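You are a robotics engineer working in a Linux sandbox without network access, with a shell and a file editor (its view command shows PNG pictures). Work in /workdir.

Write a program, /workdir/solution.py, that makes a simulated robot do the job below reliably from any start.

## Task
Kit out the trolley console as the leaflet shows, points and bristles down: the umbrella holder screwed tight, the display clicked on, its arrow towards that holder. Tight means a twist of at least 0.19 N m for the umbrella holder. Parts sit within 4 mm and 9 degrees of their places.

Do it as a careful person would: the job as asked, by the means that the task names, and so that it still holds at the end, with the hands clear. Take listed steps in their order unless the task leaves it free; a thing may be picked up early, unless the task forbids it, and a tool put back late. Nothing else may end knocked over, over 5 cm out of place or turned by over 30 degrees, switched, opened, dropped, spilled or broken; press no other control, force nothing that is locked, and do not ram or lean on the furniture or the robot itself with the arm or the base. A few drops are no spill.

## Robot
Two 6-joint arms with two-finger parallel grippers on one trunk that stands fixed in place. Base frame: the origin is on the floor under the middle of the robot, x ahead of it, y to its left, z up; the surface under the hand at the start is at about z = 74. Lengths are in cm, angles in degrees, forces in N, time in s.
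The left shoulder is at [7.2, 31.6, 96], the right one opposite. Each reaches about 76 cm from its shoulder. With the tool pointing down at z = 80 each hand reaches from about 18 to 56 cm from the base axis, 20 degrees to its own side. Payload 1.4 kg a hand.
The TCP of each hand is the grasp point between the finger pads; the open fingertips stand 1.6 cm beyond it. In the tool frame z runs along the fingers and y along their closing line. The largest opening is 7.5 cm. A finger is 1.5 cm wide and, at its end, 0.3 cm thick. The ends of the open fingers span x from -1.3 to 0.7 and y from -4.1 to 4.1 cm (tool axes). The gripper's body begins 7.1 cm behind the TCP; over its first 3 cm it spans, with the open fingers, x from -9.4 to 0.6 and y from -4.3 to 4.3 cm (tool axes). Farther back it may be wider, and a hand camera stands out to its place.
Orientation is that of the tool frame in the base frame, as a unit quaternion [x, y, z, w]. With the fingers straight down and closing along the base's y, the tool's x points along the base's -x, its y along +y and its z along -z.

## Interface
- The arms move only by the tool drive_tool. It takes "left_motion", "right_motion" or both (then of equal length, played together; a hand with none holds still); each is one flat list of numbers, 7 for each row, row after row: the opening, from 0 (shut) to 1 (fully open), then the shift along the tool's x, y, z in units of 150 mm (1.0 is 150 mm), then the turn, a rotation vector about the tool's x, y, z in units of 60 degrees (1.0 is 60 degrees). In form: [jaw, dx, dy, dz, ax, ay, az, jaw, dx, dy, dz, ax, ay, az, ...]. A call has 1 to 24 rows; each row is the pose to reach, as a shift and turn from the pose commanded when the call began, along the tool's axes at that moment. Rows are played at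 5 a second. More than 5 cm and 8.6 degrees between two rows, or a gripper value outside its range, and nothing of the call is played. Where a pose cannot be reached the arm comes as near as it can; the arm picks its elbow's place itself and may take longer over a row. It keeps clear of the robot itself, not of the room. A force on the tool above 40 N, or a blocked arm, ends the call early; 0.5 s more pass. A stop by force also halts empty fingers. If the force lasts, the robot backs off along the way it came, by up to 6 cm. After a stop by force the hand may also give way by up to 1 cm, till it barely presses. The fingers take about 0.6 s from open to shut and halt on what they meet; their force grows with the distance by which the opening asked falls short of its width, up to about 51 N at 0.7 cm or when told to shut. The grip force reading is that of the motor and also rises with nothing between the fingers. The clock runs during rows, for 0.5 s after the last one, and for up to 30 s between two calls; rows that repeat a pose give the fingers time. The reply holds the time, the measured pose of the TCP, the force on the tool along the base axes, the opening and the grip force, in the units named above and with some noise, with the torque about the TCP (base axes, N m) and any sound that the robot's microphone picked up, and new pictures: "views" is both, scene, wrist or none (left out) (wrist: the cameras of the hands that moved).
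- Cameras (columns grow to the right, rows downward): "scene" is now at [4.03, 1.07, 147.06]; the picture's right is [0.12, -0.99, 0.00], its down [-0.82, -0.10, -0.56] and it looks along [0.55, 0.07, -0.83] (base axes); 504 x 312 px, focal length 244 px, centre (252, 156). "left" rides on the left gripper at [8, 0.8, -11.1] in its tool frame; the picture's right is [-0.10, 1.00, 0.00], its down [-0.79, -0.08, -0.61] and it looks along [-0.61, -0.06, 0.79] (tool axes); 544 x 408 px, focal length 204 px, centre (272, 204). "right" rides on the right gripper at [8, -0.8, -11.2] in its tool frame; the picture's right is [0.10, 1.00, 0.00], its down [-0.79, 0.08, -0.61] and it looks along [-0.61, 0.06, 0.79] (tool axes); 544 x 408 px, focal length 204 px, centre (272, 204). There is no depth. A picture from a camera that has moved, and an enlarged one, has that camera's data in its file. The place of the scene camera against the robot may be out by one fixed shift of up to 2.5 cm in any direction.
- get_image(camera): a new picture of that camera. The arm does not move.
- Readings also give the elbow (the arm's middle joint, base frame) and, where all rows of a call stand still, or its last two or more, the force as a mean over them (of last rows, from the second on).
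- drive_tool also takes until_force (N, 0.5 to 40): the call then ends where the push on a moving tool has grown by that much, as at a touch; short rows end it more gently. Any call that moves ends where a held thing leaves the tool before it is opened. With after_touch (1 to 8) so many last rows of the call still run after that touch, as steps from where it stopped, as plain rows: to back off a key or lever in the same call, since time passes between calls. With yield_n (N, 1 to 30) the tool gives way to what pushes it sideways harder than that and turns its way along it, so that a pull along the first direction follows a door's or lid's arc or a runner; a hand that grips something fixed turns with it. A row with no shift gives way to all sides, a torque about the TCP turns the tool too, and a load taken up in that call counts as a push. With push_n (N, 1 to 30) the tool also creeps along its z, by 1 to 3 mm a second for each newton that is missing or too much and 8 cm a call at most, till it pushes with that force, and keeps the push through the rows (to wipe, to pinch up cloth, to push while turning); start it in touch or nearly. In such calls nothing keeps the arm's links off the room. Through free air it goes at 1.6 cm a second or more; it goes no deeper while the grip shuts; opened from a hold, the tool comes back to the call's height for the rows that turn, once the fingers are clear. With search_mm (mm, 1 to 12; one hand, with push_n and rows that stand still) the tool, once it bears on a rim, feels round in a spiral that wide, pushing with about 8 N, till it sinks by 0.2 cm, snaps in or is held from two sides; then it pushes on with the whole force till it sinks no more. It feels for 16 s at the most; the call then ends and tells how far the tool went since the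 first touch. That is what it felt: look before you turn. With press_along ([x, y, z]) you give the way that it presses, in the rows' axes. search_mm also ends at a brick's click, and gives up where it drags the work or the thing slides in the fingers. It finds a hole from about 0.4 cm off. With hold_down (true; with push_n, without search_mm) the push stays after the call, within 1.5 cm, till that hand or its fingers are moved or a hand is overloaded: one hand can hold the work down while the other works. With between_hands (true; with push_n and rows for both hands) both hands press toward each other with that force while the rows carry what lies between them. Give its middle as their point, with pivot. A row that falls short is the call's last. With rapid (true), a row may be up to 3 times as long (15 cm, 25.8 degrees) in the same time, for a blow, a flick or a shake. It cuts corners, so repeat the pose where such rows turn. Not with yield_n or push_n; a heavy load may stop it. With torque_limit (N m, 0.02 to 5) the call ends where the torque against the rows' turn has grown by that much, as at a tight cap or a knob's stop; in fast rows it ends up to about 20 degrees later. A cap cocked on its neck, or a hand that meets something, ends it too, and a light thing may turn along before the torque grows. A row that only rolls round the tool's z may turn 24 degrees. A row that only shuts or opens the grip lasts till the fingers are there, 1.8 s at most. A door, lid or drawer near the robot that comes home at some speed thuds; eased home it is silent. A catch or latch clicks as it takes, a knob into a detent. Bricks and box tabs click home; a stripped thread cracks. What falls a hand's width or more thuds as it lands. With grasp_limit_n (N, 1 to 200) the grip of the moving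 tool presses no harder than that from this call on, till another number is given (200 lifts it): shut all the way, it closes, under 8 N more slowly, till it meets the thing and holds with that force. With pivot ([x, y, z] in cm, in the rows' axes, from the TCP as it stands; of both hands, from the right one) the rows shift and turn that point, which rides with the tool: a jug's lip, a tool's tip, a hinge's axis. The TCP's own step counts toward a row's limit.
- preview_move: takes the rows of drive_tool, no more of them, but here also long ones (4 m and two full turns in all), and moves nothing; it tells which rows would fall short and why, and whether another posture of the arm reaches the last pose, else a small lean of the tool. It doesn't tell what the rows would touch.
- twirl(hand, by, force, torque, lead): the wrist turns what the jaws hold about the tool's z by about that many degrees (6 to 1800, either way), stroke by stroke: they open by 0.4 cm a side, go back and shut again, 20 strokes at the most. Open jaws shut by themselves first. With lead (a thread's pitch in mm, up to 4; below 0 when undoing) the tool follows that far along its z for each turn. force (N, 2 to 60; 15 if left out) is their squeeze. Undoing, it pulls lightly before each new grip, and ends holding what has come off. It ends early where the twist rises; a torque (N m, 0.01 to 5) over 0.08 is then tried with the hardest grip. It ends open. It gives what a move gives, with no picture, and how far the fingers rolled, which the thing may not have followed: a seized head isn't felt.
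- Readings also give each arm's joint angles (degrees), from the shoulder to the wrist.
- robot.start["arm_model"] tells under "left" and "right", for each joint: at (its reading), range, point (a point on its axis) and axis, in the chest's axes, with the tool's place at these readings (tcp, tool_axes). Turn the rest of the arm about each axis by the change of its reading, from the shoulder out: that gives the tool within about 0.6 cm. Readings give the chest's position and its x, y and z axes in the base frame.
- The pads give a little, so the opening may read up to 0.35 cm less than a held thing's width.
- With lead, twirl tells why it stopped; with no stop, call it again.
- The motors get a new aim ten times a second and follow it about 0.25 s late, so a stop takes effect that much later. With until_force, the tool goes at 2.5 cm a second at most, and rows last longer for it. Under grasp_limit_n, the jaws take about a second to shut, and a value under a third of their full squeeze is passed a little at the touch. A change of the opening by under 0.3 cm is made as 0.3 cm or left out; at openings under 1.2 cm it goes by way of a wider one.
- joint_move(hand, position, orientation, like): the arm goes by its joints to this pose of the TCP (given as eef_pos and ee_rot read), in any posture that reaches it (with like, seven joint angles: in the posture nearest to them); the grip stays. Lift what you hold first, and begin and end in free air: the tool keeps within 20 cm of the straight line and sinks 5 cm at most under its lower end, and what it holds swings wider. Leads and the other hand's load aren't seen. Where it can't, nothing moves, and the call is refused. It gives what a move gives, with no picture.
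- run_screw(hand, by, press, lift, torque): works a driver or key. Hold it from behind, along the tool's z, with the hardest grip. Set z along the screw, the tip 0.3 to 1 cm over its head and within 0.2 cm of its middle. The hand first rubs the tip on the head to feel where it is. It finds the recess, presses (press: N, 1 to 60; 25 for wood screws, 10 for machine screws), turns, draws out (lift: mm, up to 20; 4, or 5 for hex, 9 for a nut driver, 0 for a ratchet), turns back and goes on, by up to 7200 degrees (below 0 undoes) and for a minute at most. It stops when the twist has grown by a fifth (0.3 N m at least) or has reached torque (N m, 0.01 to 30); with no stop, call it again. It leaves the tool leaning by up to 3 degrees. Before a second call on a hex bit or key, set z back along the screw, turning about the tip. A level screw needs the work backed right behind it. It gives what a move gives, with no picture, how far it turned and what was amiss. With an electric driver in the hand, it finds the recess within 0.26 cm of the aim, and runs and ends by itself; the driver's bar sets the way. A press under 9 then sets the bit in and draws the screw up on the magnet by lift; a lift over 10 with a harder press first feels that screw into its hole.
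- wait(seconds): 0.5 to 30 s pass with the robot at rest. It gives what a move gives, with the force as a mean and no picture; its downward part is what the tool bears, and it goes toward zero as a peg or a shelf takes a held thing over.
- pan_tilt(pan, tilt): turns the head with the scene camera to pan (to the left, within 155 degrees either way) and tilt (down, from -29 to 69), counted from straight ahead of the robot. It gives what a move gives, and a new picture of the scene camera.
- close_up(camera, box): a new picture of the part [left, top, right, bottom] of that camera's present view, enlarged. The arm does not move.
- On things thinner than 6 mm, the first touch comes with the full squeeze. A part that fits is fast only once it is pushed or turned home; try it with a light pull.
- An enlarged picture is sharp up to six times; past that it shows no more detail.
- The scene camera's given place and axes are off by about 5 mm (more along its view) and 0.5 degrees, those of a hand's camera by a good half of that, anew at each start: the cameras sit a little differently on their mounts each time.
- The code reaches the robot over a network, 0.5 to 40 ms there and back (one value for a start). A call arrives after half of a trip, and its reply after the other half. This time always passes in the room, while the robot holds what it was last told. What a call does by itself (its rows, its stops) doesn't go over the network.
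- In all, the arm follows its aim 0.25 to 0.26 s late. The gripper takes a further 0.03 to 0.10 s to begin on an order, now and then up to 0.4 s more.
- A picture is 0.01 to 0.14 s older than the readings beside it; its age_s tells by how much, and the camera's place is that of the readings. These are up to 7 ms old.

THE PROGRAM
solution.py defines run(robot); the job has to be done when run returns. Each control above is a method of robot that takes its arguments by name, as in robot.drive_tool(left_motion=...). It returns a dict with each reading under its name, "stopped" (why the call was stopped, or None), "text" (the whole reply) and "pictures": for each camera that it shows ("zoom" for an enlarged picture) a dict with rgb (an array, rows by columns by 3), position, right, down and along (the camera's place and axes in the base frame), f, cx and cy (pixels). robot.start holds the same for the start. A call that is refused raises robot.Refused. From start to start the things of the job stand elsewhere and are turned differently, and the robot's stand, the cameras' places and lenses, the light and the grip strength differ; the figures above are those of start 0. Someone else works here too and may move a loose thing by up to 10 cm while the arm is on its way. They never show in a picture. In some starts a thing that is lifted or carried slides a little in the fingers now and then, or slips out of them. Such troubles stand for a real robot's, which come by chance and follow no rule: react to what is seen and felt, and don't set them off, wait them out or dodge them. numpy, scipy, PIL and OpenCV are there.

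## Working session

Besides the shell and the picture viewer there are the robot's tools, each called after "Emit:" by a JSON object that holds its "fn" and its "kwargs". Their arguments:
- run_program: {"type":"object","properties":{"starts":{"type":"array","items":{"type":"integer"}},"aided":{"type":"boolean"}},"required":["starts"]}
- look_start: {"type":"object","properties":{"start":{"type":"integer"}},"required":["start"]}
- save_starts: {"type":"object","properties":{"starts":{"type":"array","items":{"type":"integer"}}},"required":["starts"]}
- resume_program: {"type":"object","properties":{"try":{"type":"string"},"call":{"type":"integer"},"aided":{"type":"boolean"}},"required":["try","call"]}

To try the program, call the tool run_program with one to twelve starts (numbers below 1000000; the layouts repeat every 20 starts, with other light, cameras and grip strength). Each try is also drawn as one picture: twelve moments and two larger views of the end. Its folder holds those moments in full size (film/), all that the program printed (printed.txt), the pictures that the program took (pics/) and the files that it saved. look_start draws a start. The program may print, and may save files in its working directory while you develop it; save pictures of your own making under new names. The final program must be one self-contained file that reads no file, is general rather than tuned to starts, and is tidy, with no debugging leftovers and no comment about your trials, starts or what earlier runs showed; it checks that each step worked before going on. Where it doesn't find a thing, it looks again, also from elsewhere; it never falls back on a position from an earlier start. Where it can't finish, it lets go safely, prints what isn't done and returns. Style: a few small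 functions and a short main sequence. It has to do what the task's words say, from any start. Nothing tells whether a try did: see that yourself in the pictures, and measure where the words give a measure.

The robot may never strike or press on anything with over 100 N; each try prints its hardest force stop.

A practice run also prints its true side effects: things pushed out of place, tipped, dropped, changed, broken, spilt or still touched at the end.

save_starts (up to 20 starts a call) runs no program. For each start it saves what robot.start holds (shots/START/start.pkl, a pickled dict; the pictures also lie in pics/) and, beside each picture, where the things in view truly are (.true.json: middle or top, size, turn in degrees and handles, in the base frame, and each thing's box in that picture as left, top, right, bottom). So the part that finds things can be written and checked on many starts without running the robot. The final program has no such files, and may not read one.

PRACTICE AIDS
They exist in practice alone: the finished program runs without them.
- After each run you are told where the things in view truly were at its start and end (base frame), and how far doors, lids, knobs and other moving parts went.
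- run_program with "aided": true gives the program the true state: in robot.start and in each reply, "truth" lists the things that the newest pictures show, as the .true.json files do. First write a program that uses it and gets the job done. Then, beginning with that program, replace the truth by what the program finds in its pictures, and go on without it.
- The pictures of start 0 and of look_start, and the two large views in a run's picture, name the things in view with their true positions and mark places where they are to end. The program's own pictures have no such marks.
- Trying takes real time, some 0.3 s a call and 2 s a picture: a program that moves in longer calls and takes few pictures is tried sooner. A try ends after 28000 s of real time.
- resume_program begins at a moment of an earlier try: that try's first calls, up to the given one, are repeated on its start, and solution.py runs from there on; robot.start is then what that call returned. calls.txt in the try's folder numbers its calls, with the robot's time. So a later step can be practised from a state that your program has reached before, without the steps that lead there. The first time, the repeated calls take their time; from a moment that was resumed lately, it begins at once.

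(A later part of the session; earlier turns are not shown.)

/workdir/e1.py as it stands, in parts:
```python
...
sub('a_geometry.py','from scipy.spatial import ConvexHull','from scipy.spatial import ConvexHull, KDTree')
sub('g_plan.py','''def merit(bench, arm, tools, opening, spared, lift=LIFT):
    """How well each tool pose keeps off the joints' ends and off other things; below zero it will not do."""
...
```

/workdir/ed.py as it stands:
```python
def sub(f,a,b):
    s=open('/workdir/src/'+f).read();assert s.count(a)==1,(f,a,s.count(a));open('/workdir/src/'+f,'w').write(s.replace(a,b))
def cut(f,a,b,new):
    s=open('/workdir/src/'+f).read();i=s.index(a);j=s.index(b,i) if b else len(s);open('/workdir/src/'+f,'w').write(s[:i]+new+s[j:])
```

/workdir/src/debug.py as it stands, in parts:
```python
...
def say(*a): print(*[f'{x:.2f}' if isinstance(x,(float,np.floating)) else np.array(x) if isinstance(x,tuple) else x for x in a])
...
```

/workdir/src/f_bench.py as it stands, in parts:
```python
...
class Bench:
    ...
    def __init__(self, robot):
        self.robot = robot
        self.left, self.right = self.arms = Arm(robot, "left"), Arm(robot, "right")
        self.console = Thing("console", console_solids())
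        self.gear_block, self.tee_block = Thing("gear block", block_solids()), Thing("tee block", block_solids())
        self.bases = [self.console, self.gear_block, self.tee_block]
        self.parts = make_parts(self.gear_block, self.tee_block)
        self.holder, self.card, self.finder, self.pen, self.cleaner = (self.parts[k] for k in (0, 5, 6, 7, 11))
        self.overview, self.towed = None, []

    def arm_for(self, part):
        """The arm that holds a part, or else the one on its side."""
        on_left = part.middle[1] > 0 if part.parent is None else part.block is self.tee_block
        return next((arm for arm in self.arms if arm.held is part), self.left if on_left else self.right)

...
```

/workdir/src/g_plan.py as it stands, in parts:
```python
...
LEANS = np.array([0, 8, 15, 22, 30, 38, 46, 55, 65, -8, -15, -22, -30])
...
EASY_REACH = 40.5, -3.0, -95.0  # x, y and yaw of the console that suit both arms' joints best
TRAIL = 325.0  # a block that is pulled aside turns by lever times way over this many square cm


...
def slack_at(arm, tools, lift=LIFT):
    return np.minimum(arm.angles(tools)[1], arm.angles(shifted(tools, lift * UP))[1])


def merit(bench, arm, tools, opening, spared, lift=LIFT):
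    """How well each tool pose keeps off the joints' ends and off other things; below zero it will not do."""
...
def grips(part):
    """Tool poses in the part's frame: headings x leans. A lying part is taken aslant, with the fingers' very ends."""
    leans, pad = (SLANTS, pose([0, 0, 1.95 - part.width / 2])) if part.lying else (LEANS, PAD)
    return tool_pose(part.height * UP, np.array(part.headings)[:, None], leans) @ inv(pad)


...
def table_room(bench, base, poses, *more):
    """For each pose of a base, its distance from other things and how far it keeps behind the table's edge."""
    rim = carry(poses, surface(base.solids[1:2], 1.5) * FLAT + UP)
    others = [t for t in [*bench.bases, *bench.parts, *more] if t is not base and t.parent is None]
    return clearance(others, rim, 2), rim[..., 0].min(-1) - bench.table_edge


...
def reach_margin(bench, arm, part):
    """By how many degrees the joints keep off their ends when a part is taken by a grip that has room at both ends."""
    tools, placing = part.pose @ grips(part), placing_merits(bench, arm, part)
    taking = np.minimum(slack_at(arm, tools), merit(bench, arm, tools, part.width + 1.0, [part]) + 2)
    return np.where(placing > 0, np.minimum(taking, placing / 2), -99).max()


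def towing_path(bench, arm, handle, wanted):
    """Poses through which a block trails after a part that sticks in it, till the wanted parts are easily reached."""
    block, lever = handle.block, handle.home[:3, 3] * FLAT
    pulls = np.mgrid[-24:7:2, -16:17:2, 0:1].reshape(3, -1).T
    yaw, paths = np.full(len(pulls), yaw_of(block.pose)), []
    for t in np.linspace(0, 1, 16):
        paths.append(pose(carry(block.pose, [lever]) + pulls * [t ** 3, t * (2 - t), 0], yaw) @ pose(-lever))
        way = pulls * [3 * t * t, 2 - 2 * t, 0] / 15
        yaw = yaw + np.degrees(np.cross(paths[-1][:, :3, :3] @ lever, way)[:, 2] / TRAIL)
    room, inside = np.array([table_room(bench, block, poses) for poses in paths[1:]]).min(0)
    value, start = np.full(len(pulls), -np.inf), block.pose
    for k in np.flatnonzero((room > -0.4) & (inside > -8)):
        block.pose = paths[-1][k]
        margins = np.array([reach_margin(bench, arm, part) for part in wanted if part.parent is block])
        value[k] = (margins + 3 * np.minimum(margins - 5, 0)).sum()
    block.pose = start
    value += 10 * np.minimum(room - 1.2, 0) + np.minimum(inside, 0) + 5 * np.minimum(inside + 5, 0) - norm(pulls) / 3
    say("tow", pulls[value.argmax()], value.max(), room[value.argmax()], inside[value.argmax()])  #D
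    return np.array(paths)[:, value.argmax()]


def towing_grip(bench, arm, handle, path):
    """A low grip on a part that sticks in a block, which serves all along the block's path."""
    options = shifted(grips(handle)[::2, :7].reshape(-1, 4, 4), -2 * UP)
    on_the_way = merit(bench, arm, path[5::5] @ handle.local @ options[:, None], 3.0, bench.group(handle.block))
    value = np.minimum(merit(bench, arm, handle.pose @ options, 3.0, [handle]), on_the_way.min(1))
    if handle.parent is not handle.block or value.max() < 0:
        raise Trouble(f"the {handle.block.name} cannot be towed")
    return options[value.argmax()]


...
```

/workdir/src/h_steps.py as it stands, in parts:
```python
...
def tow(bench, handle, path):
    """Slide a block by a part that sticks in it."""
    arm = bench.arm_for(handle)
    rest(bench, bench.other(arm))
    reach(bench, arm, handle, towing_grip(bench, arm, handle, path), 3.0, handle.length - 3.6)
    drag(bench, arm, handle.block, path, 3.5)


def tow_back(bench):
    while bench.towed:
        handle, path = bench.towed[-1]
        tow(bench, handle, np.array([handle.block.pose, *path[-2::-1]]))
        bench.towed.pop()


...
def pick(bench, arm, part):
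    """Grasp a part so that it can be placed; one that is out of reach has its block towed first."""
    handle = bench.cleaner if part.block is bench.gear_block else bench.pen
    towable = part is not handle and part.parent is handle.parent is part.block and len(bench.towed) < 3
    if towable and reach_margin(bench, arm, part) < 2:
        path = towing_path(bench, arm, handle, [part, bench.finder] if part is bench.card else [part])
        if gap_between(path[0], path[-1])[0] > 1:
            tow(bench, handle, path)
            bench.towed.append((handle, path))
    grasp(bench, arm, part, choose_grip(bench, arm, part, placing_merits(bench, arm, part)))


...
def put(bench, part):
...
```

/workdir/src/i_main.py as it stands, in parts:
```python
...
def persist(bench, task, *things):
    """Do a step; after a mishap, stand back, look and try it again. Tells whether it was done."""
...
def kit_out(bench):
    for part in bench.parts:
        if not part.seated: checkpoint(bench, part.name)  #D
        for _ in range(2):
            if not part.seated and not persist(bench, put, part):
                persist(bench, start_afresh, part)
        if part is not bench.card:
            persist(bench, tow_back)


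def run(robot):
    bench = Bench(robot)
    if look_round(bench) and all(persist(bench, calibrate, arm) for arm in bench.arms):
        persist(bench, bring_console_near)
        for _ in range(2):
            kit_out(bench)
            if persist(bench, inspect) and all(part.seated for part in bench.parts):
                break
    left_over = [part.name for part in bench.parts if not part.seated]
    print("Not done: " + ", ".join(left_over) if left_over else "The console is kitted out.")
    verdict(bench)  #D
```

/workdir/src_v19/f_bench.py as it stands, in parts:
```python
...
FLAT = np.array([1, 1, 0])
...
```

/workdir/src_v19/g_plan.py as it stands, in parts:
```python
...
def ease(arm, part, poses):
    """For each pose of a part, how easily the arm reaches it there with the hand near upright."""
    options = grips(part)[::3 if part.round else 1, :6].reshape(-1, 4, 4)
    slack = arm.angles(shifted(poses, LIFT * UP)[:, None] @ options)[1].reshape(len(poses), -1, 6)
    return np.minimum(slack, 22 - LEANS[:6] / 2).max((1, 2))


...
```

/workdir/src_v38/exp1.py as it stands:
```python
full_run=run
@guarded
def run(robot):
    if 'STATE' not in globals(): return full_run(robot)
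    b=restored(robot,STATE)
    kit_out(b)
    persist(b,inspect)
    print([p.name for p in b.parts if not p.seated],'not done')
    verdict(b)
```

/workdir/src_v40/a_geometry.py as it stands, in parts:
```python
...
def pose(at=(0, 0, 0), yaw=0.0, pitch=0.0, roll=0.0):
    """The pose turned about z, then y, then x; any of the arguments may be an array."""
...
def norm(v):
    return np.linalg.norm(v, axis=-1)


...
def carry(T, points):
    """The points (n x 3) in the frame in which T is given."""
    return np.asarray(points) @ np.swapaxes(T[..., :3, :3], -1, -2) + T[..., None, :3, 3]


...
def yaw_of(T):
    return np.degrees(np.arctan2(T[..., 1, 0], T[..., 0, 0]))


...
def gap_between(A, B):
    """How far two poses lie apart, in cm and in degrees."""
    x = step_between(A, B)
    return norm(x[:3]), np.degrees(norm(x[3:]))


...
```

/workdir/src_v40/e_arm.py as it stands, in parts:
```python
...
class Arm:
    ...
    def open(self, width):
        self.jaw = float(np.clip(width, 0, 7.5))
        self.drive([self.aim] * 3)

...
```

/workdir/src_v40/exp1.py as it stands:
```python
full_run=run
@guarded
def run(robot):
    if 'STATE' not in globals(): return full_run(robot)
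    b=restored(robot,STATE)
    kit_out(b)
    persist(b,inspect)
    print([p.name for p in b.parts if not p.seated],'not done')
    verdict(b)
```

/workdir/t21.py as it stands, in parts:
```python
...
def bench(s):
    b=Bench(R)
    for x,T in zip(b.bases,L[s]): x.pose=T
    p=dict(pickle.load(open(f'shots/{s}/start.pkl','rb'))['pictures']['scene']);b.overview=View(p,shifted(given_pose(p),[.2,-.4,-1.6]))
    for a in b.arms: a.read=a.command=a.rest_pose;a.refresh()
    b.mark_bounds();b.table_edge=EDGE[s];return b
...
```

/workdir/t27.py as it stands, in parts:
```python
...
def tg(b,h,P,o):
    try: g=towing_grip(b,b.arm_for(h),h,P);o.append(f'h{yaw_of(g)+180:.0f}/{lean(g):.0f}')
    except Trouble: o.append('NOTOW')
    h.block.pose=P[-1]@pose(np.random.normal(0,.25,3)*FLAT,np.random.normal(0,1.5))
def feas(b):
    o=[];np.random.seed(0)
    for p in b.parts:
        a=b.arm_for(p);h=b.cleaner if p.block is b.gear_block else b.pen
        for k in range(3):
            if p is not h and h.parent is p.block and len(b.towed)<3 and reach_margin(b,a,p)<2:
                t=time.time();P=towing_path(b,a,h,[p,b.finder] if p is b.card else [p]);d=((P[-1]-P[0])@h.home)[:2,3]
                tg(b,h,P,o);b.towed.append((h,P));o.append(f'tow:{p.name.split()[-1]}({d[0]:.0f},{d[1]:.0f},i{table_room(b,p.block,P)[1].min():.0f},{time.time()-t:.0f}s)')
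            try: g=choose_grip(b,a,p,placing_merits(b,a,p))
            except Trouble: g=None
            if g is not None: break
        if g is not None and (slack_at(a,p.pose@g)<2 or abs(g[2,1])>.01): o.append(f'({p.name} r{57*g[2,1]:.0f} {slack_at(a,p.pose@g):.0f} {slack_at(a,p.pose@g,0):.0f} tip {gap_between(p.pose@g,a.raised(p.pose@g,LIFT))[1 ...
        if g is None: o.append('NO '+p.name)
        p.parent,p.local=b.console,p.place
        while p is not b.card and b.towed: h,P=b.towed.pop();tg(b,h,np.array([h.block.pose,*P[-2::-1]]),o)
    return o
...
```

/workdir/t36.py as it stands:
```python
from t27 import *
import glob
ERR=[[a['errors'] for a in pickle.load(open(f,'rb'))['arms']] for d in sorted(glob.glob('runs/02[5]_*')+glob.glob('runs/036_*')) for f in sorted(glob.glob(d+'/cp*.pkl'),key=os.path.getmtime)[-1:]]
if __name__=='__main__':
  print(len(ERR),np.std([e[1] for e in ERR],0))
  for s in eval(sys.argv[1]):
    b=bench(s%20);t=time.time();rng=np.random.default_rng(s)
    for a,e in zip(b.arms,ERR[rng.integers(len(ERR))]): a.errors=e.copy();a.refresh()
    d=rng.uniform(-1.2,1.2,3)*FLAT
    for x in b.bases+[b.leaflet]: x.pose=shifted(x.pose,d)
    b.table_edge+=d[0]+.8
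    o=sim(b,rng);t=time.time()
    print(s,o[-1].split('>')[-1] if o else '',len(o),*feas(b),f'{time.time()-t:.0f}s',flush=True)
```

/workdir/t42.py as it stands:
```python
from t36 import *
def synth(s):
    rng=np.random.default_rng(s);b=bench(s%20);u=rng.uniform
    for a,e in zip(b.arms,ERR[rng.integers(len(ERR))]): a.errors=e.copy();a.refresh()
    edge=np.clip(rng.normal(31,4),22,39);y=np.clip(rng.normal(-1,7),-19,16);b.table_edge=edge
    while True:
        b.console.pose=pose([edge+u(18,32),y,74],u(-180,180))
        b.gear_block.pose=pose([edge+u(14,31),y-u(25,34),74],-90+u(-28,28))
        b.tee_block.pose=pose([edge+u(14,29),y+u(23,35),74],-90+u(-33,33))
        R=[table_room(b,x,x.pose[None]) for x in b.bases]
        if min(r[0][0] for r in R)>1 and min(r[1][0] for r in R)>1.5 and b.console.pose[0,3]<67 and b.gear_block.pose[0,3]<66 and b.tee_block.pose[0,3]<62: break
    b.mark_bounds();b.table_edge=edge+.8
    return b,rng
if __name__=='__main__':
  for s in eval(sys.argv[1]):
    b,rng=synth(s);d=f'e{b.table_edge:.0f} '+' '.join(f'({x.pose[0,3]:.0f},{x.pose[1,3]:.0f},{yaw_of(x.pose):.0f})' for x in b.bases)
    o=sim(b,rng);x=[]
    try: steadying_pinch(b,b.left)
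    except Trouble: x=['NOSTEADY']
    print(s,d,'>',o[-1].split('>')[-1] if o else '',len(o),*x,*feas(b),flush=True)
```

```bash
cd /workdir; pkill -f t42.py; cat o1.txt | tail -n +60 | grep -E "NO|Error" | sed 's/ h[0-9]*\/[0-9]*//g'; export OMP_NUM_THREADS=1 OPENBLAS_NUM_THREADS=1; python3 - <<'E'
from ed import *
sub('g_plan.py','''TRAIL = 325.0  # a block that is pulled aside turns by lever times way over this many square cm
''','''TRAIL = {"gear block": 325, "tee block": 160}  # pulled aside, a block turns by lever x way / so many square cm
''')
cut('g_plan.py','def towing_path(','def towing_grip(','''def trailing(handle, pulls):
    """Poses (16 x pulls) through which a block trails after a part that sticks in it: first aside, then along."""
    block, lever = handle.block, handle.home[:3, 3] * FLAT
    yaw, paths = np.full(len(pulls), yaw_of(block.pose)), []
    for t in np.linspace(0, 1, 16):
        paths.append(pose(carry(block.pose, [lever]) + pulls * [t ** 3, t * (2 - t), 0], yaw) @ pose(-lever))
        way = pulls * [3 * t * t, 2 - 2 * t, 0] / 15
        yaw = yaw + np.degrees(np.cross(paths[-1][:, :3, :3] @ lever, way)[:, 2] / TRAIL[block.name])
    return np.array(paths)


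def towing_path(bench, handle, wanted, farthest=30):
    """The path of the handle's block after which the wanted parts are best reached; it may be to stay put."""
    block, arm = handle.block, bench.arm_for(handle)
    pulls = np.mgrid[-24:7:2, -16:17:2, 0:1].reshape(3, -1).T
    paths, far = trailing(handle, pulls), norm(pulls)
    room, inside = np.array([table_room(bench, block, poses) for poses in paths[1:]]).min(0)
    value, start = np.full(len(pulls), -np.inf), block.pose
    for k in np.flatnonzero((room > -0.4) & (inside > -8) & (far <= farthest) | (far == 0)):
        block.pose = paths[-1, k]
        margins = np.array([reach_margin(bench, arm, part) for part in wanted if part.parent is block])
        value[k] = (margins + 3 * np.minimum(margins - 5, 0)).sum()
    block.pose = start
    value += 10 * np.minimum(room - 1.2, 0) + np.minimum(inside, 0) + 5 * np.minimum(inside + 5, 0) - far / 3
    say("tow", pulls[value.argmax()], value.max(), room[value.argmax()], inside[value.argmax()])  #D
    return paths[:, value.argmax()]


''')
sub('h_steps.py','towing_path(bench, arm, handle, [','towing_path(bench, handle, [')
sub('h_steps.py','''def tow_back(bench):''','''def bring_chips_near(bench):
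    """Fingers cannot lean out to a chip that faces the robot, so a far block is eased a few cm nearer."""
    if min(reach_margin(bench, bench.left, chip) for chip in bench.chips) < -18:
        tow(bench, bench.pen, towing_path(bench, bench.pen, bench.chips, 4))


def tow_back(bench):''')
sub('f_bench.py','''        self.overview, self.towed = None, []
''','''        self.chips, self.overview, self.towed = self.parts[9:11], None, []
''')
sub('i_main.py','''        persist(bench, bring_console_near)
''','''        persist(bench, bring_console_near)
        persist(bench, bring_chips_near)
''')
s=open('t27.py').read().replace('towing_path(b,a,h,','towing_path(b,h,').replace('''np.random.seed(0)
''','''np.random.seed(0)
    m=min(reach_margin(b,b.left,c) for c in b.chips)
    if m<-18: P=towing_path(b,b.pen,b.chips,4);tg(b,b.pen,P,o);o.append('ease(%.0f,%.1f,%.0f)'%(m,*gap_between(P[0],P[-1])))
''');open('t27.py','w').write(s)
E
(python3 t42.py '[322,330,349,367,412,434,119,132]' > o1.txt 2>&1 &) ; python3 t42.py '[431,143,105,205,231,372,102,323]' > o2.txt 2>&1; sleep 20; cat o1.txt o2.txt
```

```text
322 e37 (57,-2,28) (53,-29,-91) (60,30,-79) > (45,-3,-93) 1 h360/30 ease(-31,3.8,4) h360/0 tow:card(-8,-0,i-4,2s) h360/0
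330 e35 (52,5,-28) (57,-27,-69) (54,32,-90) > (46,-3,-98) 1 h360/0 tow:card(-16,-2,i-8,2s) h360/0 tow:card(0,0,i-8,0s) h360/0 tow:card(0,0,i-8,0s) NO score card h360/0 h360/0 h360/0
349 e35 (64,-3,99) (59,-35,-74) (61,29,-75) > (45,-3,-96) 2 h360/46 ease(-36,3.9,4) h360/0 tow:card(-16,8,i-5,3s) h360/0
367 e34 (59,3,176) (58,-29,-62) (59,32,-87) > (44,-3,-96) 1 h360/30 ease(-30,3.1,8) h360/0 tow:card(-14,0,i-4,2s) h360/0
412 e32 (57,1,-171) (52,-28,-75) (58,26,-97) > (41,-3,-96) 1 h360/15 ease(-29,3.4,7) h360/0 tow:card(-8,0,i-2,2s) h360/0
434 e35 (59,-17,-178) (52,-44,-94) (59,9,-119) > (45,-13,-95) 1 h90/46 ease(-51,2.6,11) h360/0 tow:card(-8,2,i-4,2s) h360/0 (blue chip r-4 3 8 tip 0) (red chip r-6 -4 7 tip 1)
119 e39 (60,-7,-2) (55,-39,-114) (60,18,-90) > (47,-7,-87) 1 h360/38 ease(-33,1.8,3) h360/0 tow:card(-8,2,i-7,2s) h360/0
132 e33 (50,-13,93) (56,-40,-73) (58,15,-90) > (42,-9,-96) 1 h360/46 ease(-26,3.0,9) h90/46 tow:ball(0,10,i14,8s) h90/46 h360/0 tow:card(-12,6,i-1,3s) h360/0 NO red chip
431 e40 (59,2,117) (56,-29,-64) (56,30,-91) > (47,-3,-95) 2 h360/0 tow:card(-10,-0,i-8,1s) h360/0 tow:card(0,0,i-8,0s) h360/0 tow:card(0,0,i-8,0s) NO score card h360/0 h360/0 h360/0 (blue chip r-2 -11 6 tip 1) (red chip r-2 -11 5 tip 1)
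143 e37 (66,-1,-67) (63,-32,-64) (60,28,-96) > (45,-3,-93) 1 h360/15 ease(-30,3.3,7) h360/8 tow:card(-20,6,i-7,3s) h360/8
105 e37 (61,13,-37) (53,-20,-88) (59,39,-86) > (45,5,-89) 1 h180/15 ease(-27,3.1,9) h360/0 tow:card(-8,-0,i-4,1s) h360/0
205 e39 (59,12,-29) (55,-17,-113) (58,47,-64) > (47,12,-95) 1 h360/30 ease(-25,4.0,2) h30/0 tow:card(0,0,i1,1s) h30/0 tow:card(0,0,i0,1s) h30/0 tow:card(0,0,i1,1s) NO score card NO laser finder h30/0 h30/0 h30/0
231 e40 (66,0,-166) (65,-30,-65) (59,26,-104) > (48,-3,-95) 1 h360/15 tow:card(-18,4,i-6,2s) h360/0 tow:card(0,0,i-6,1s) h360/0 tow:card(0,0,i-6,1s) NO score card h360/0 h360/0 h360/15 (blue chip r-2 -11 6 tip 1) (red chip r2 -11 6 tip 1)
372 e33 (51,2,165) (59,-27,-113) (60,25,-67) > (42,-3,-95) 1 h360/30 tow:ball(-0,2,i12,12s) h360/30 h30/0 tow:card(-14,-6,i-1,2s) h30/0
102 e40 (59,6,-95) (59,-24,-67) (58,36,-79) > (47,0,-97) 1 h360/0 tow:card(-12,-2,i-7,1s) h360/0 tow:card(0,0,i-7,0s) h360/0 tow:card(-0,2,i-7,1s) NO score card h360/0 h360/0 h360/0 (blue chip r-2 -11 7 tip 1) (red chip r-2 -12 3 tip 2)
323 e38 (66,15,-136) (63,-16,-65) (53,43,-105) > (48,6,-101) 1 h360/8 tow:card(-18,-6,i-7,2s) h360/0 tow:card(0,0,i-7,0s) h360/0 tow:card(0,2,i-7,0s) NO score card h360/0 h360/0 h360/8
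```

```bash
cd /workdir; export OMP_NUM_THREADS=1 OPENBLAS_NUM_THREADS=1; cat > t45.py <<'E'
from t42 import *
dev.EASY_REACH=eval(sys.argv[2])
for s in eval(sys.argv[1]):
    b,rng=synth(s);o=sim(b,rng)
    print(s,'>',o[-1].split('>')[-1] if o else '',len(o),*[x for x in feas(b) if x[0]!='h'],flush=True)
E
(python3 t45.py '[330,431,231,102,323,205]' '40.5,-3,-115' > o1.txt 2>&1 &) ; python3 t45.py '[330,431,231,102,323,205]' '40.5,-3,-75' > o2.txt 2>&1; sleep 5; cat o1.txt o2.txt; python3 - <<'E'
from t42 import *
np.set_printoptions(precision=0)
b,rng=synth(132);sim(b,rng);G=b.tee_block.pose;P=towing_path(b,b.pen,b.chips,4)
for p in b.parts[:10]: p.parent,p.local=b.console,p.place
p=b.parts[10]
for T in G,P[-1]:
    b.tee_block.pose=T;print(T[:2,3],yaw_of(T),p.pose[:2,3]);print(slack_at(b.left,p.pose@grips(p),0));print(merit(b,b.left,p.pose@grips(p),1.33,[p],0))
E
```

```text
330 > (47,-3,-110) 1 tow:card(-14,-4,i-6,2s) tow:card(0,0,i-6,1s) tow:card(-2,2,i-8,1s) NO score card
431 > (49,-3,-107) 2 tow:card(-8,-0,i-6,1s) tow:card(0,0,i-6,1s) tow:card(-2,0,i-8,1s) NO score card (blue chip r-2 -11 5 tip 1) (red chip r-2 -11 5 tip 1)
231 > (49,-3,-107) 1 tow:card(-18,2,i-6,2s) tow:card(0,0,i-6,1s) tow:card(-2,2,i-8,1s) (score card r-6 -8 3 tip 3) (blue chip r-2 -11 6 tip 1) (red chip r2 -11 6 tip 1)
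102 > (49,0,-109) 1 tow:card(-12,-2,i-7,1s) (score card r-6 -5 3 tip 2) (blue chip r-2 -11 7 tip 1) (red chip r-2 -12 3 tip 2)
323 > (50,6,-114) 1 tow:card(-18,-6,i-7,2s) tow:card(0,0,i-7,0s) tow:card(0,2,i-7,0s) NO score card
205 > (48,12,-100) 1 ease(-25,4.0,2) tow:card(0,0,i1,1s) tow:card(0,0,i0,1s) tow:card(0,0,i1,1s) NO score card NO laser finder
330 > (47,-3,-78) 1 tow:card(-12,-2,i-4,2s) tow:card(0,0,i-4,1s) tow:card(0,0,i-4,1s) NO score card
431 > (49,-3,-75) 2 ease(-19,3.2,8) tow:card(-4,-2,i-3,1s) tow:card(0,0,i-3,1s) tow:card(0,0,i-3,1s) NO score card
231 > (48,-3,-82) 1 tow:card(-16,2,i-4,3s) tow:card(0,0,i-4,1s) tow:card(0,0,i-4,1s) NO score card (blue chip r-2 -11 6 tip 1) (red chip r2 -11 6 tip 1)
102 > (49,0,-77) 1 ease(-18,2.9,9) tow:card(-8,-2,i-3,2s) tow:card(0,0,i-3,1s) tow:card(0,0,i-3,1s) NO score card
323 > (47,4,-85) 2 tow:card(-18,-6,i-7,1s) tow:card(0,0,i-7,0s) tow:card(0,0,i-7,0s) NO score card
205 > (47,12,-90) 1 ease(-25,4.0,2) tow:card(0,0,i1,1s) tow:card(0,0,i0,1s) tow:card(0,0,i1,1s) NO score card NO laser finder
[58. 15.] -89.54825652714241 [59. 11.]
[[ -64.  -54.  -45.  -38.  -30.  -24.  -19.  -15.  -13.  -76.  -87.  -99. -113.]
 [ -41.  -49.  -58.  -68.  -81.  -99. -121. -148. -181.  -33.  -28.  -24.  -21.]]
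[[ -66.  -56.  -47.  -40.  -32.  -26.  -21.  -17.  -15.  -78.  -89. -101. -115.]
 [ -43.  -51.  -60.  -70.  -83. -101. -123. -150. -183.  -35.  -30.  -26.  -23.]]
[61. 16.] -80.61400321886788 [62. 12.]
[[ -97.  -82.  -70.  -59.  -47.  -37.  -28.  -18.    0. -113. -128. -143. -161.]
 [ -63.  -76.  -88. -102. -121. -145. -170. -201. -237.  -52.  -43.  -36.  -29.]]
[[ -99.  -84.  -72.  -61.  -49.  -39.  -30.  -20.   -2. -115. -130. -145. -163.]
 [ -65.  -78.  -90. -104. -123. -147. -172. -203. -239.  -54.  -45.  -38.  -31.]]
```

```bash
cd /workdir; export OMP_NUM_THREADS=1 OPENBLAS_NUM_THREADS=1; python3 - <<'E'
from ed import *
sub('i_main.py','''        persist(bench, bring_chips_near)
''','')
sub('i_main.py','''        for _ in range(2):
            if not part.seated and''','''        if part is bench.pen and part.parent is part.block:
            persist(bench, bring_chips_near)
        for _ in range(2):
            if not part.seated and''')
s=open('t27.py').read();i=s.index('    m=min(');j=s.index('    for p in b.parts:',i)
blk=s[i:j];s=s[:i]+s[j:].replace('''        for k in range(3):''','        if p is b.pen:\n'+''.join('        '+l+'\n' for l in blk.splitlines())+'        for k in range(3):',1);open('t27.py','w').write(s)
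E
(python3 t42.py '[322,349,367,412,434,119,132]' > o1.txt 2>&1 &) ; python3 t42.py '[143,105,372,74,58,32]' > o2.txt 2>&1; sleep 25; cat o1.txt o2.txt; python3 build.py src/exp1.py
```

```text
322 e37 (57,-2,28) (53,-29,-91) (60,30,-79) > (45,-3,-93) 1 h360/0 tow:card(-8,-0,i-4,2s) h360/0 h360/30 ease(-31,3.8,4)
349 e35 (64,-3,99) (59,-35,-74) (61,29,-75) > (45,-3,-96) 2 h360/0 tow:card(-16,8,i-5,3s) h360/0 h360/46 ease(-36,3.9,4)
367 e34 (59,3,176) (58,-29,-62) (59,32,-87) > (44,-3,-96) 1 h360/0 tow:card(-14,0,i-4,2s) (score card r0 1 2 tip 10) h360/0 h360/30 ease(-30,3.1,8)
412 e32 (57,1,-171) (52,-28,-75) (58,26,-97) > (41,-3,-96) 1 h360/0 tow:card(-8,0,i-2,2s) h360/0 h360/15 ease(-29,3.4,7)
434 e35 (59,-17,-178) (52,-44,-94) (59,9,-119) > (45,-13,-95) 1 h360/0 tow:card(-8,2,i-4,2s) h360/0 h90/46 ease(-51,2.6,11) (blue chip r-4 -11 3 tip 1) (red chip r-6 2 10 tip 1)
119 e39 (60,-7,-2) (55,-39,-114) (60,18,-90) > (47,-7,-87) 1 h360/0 tow:card(-8,2,i-7,2s) h360/0 h360/38 ease(-33,1.8,3) (blue chip r2 -8 6 tip 1) (red chip r0 1 6 tip 1)
132 e33 (50,-13,93) (56,-40,-73) (58,15,-90) > (42,-9,-96) 1 h360/30 tow:ball(-2,2,i11,7s) h360/30 tow:ball(-0,2,i11,7s) h360/30 h360/30 h360/0 tow:card(-12,6,i-1,3s) h360/0 h360/46 ease(-24,3.0,9) (blue chip r2 1 6 tip 1) NO red chip
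143 e37 (66,-1,-67) (63,-32,-64) (60,28,-96) > (45,-3,-93) 1 h360/8 tow:card(-20,6,i-7,3s) (score card r0 -1 7 tip 2) h360/8 h360/15 ease(-30,3.3,7)
105 e37 (61,13,-37) (53,-20,-88) (59,39,-86) > (45,5,-89) 1 h360/0 tow:card(-8,-0,i-4,1s) (score card r0 -1 8 tip 1) h360/0 h180/15 ease(-27,3.1,9)
372 e33 (51,2,165) (59,-27,-113) (60,25,-67) > (42,-3,-95) 1 h360/30 tow:ball(-0,2,i12,11s) h360/30 h30/0 tow:card(-14,-6,i-1,2s) h30/0
74 e33 (59,4,23) (55,-21,-76) (60,36,-89) > (43,3,-88) 1 h360/0 tow:card(-14,-4,i-6,2s) h360/0 h360/30 ease(-29,3.2,8)
58 e32 (52,-16,124) (48,-44,-110) (53,18,-88) > (42,-7,-95) 1 h30/0 tow:card(-2,8,i-2,2s) h360/0
32 e35 (57,-1,67) (65,-35,-80) (60,27,-102) > (45,-3,-96) 2 h360/8 tow:card(-22,6,i-4,4s) h360/8 h180/15 ease(-21,1.8,8)
1743 lines
```

```bash
cd /workdir; export OMP_NUM_THREADS=1 OPENBLAS_NUM_THREADS=1; python3 - <<'E'
from ed import *
sub('g_plan.py','np.where(placing > 0, np.minimum(taking, placing / 2), -99)','np.where((placing > 0) & (LEANS < 50), np.minimum(taking, placing / 2), -99)')
E
(python3 t42.py '[434,119,132,372]' > o1.txt 2>&1 &) ; python3 t36.py 'range(20,40)' 2>&1 | sed 's/ h[0-9]*\/[0-9]*//g'; cat o1.txt; python3 build.py src/exp1.py
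```

```text
24 [0.39 0.33 0.78 3.31 1.62 1.59 0.48 0.63 0.08 0.08 0.08 0.07 0.01 0.   0.  ]
20 (37,1,-96) 1 tow:card(-8,-4,i4,2s) 3s
21 (45,-1,-96) 1 tow:card(-10,0,i-5,1s) (score card r0 0 9 tip 1) 3s
22 (40,-2,-93) 1 1s
23 (46,-6,-94) 1 tow:card(-12,8,i-6,2s) (score card r0 1 9 tip 1) 3s
24 (43,-5,-94) 2 1s
25 (41,-3,-96) 1 1s
26 (44,-3,-94) 2 tow:card(-16,2,i-2,3s) 4s
27 (44,-3,-94) 1 tow:card(-10,6,i-0,3s) 4s
28 (41,-0,-96) 1 1s
29 (41,-3,-96) 2 tow:card(-8,6,i-1,2s) 3s
30 (44,-3,-93) 1 tow:card(-16,6,i-1,3s) 4s
31 (41,-2,-95) 1 tow:card(-14,-10,i2,2s) 3s
32 (40,-12,-94) 1 tow:card(-14,2,i1,4s) 5s
33 (41,-3,-94) 1 1s
34 (42,-11,-95) 1 tow:card(-6,2,i-5,2s) 3s
35 (46,-3,-95) 1 tow:card(-16,2,i-4,2s) 3s
36 (41,4,-95) 1 tow:card(-8,-0,i5,2s) 3s
37 (41,-5,-97) 1 1s
38 (42,-3,-93) 2 tow:card(-6,4,i-3,2s) 3s
39 (44,-3,-93) 1 tow:card(-10,4,i-0,3s) 4s
434 e35 (59,-17,-178) (52,-44,-94) (59,9,-119) > (45,-13,-95) 1 h360/0 tow:card(-8,2,i-4,2s) h360/0 h90/46 ease(-51,2.6,11) (blue chip r-4 -11 3 tip 1) (red chip r-6 2 10 tip 1)
119 e39 (60,-7,-2) (55,-39,-114) (60,18,-90) > (47,-7,-87) 1 h360/0 tow:card(-8,2,i-7,2s) h360/0 h360/38 ease(-33,2.8,1) (blue chip r2 -11 5 tip 1)
132 e33 (50,-13,93) (56,-40,-73) (58,15,-90) > (42,-9,-96) 1 h360/30 tow:ball(-2,2,i11,6s) h360/30 tow:ball(-0,2,i11,7s) h360/30 h360/30 h360/0 tow:card(-12,6,i-1,3s) h360/0 h360/30 ease(-24,3.2,8) (blue chip r2 1 10 tip 1) (red chip r0 -11 4 tip 1)
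372 e33 (51,2,165) (59,-27,-113) (60,25,-67) > (42,-3,-95) 1 h360/30 tow:ball(-0,2,i12,12s) h360/30 h30/0 tow:card(-14,-6,i-1,2s) h30/0
1743 lines
```

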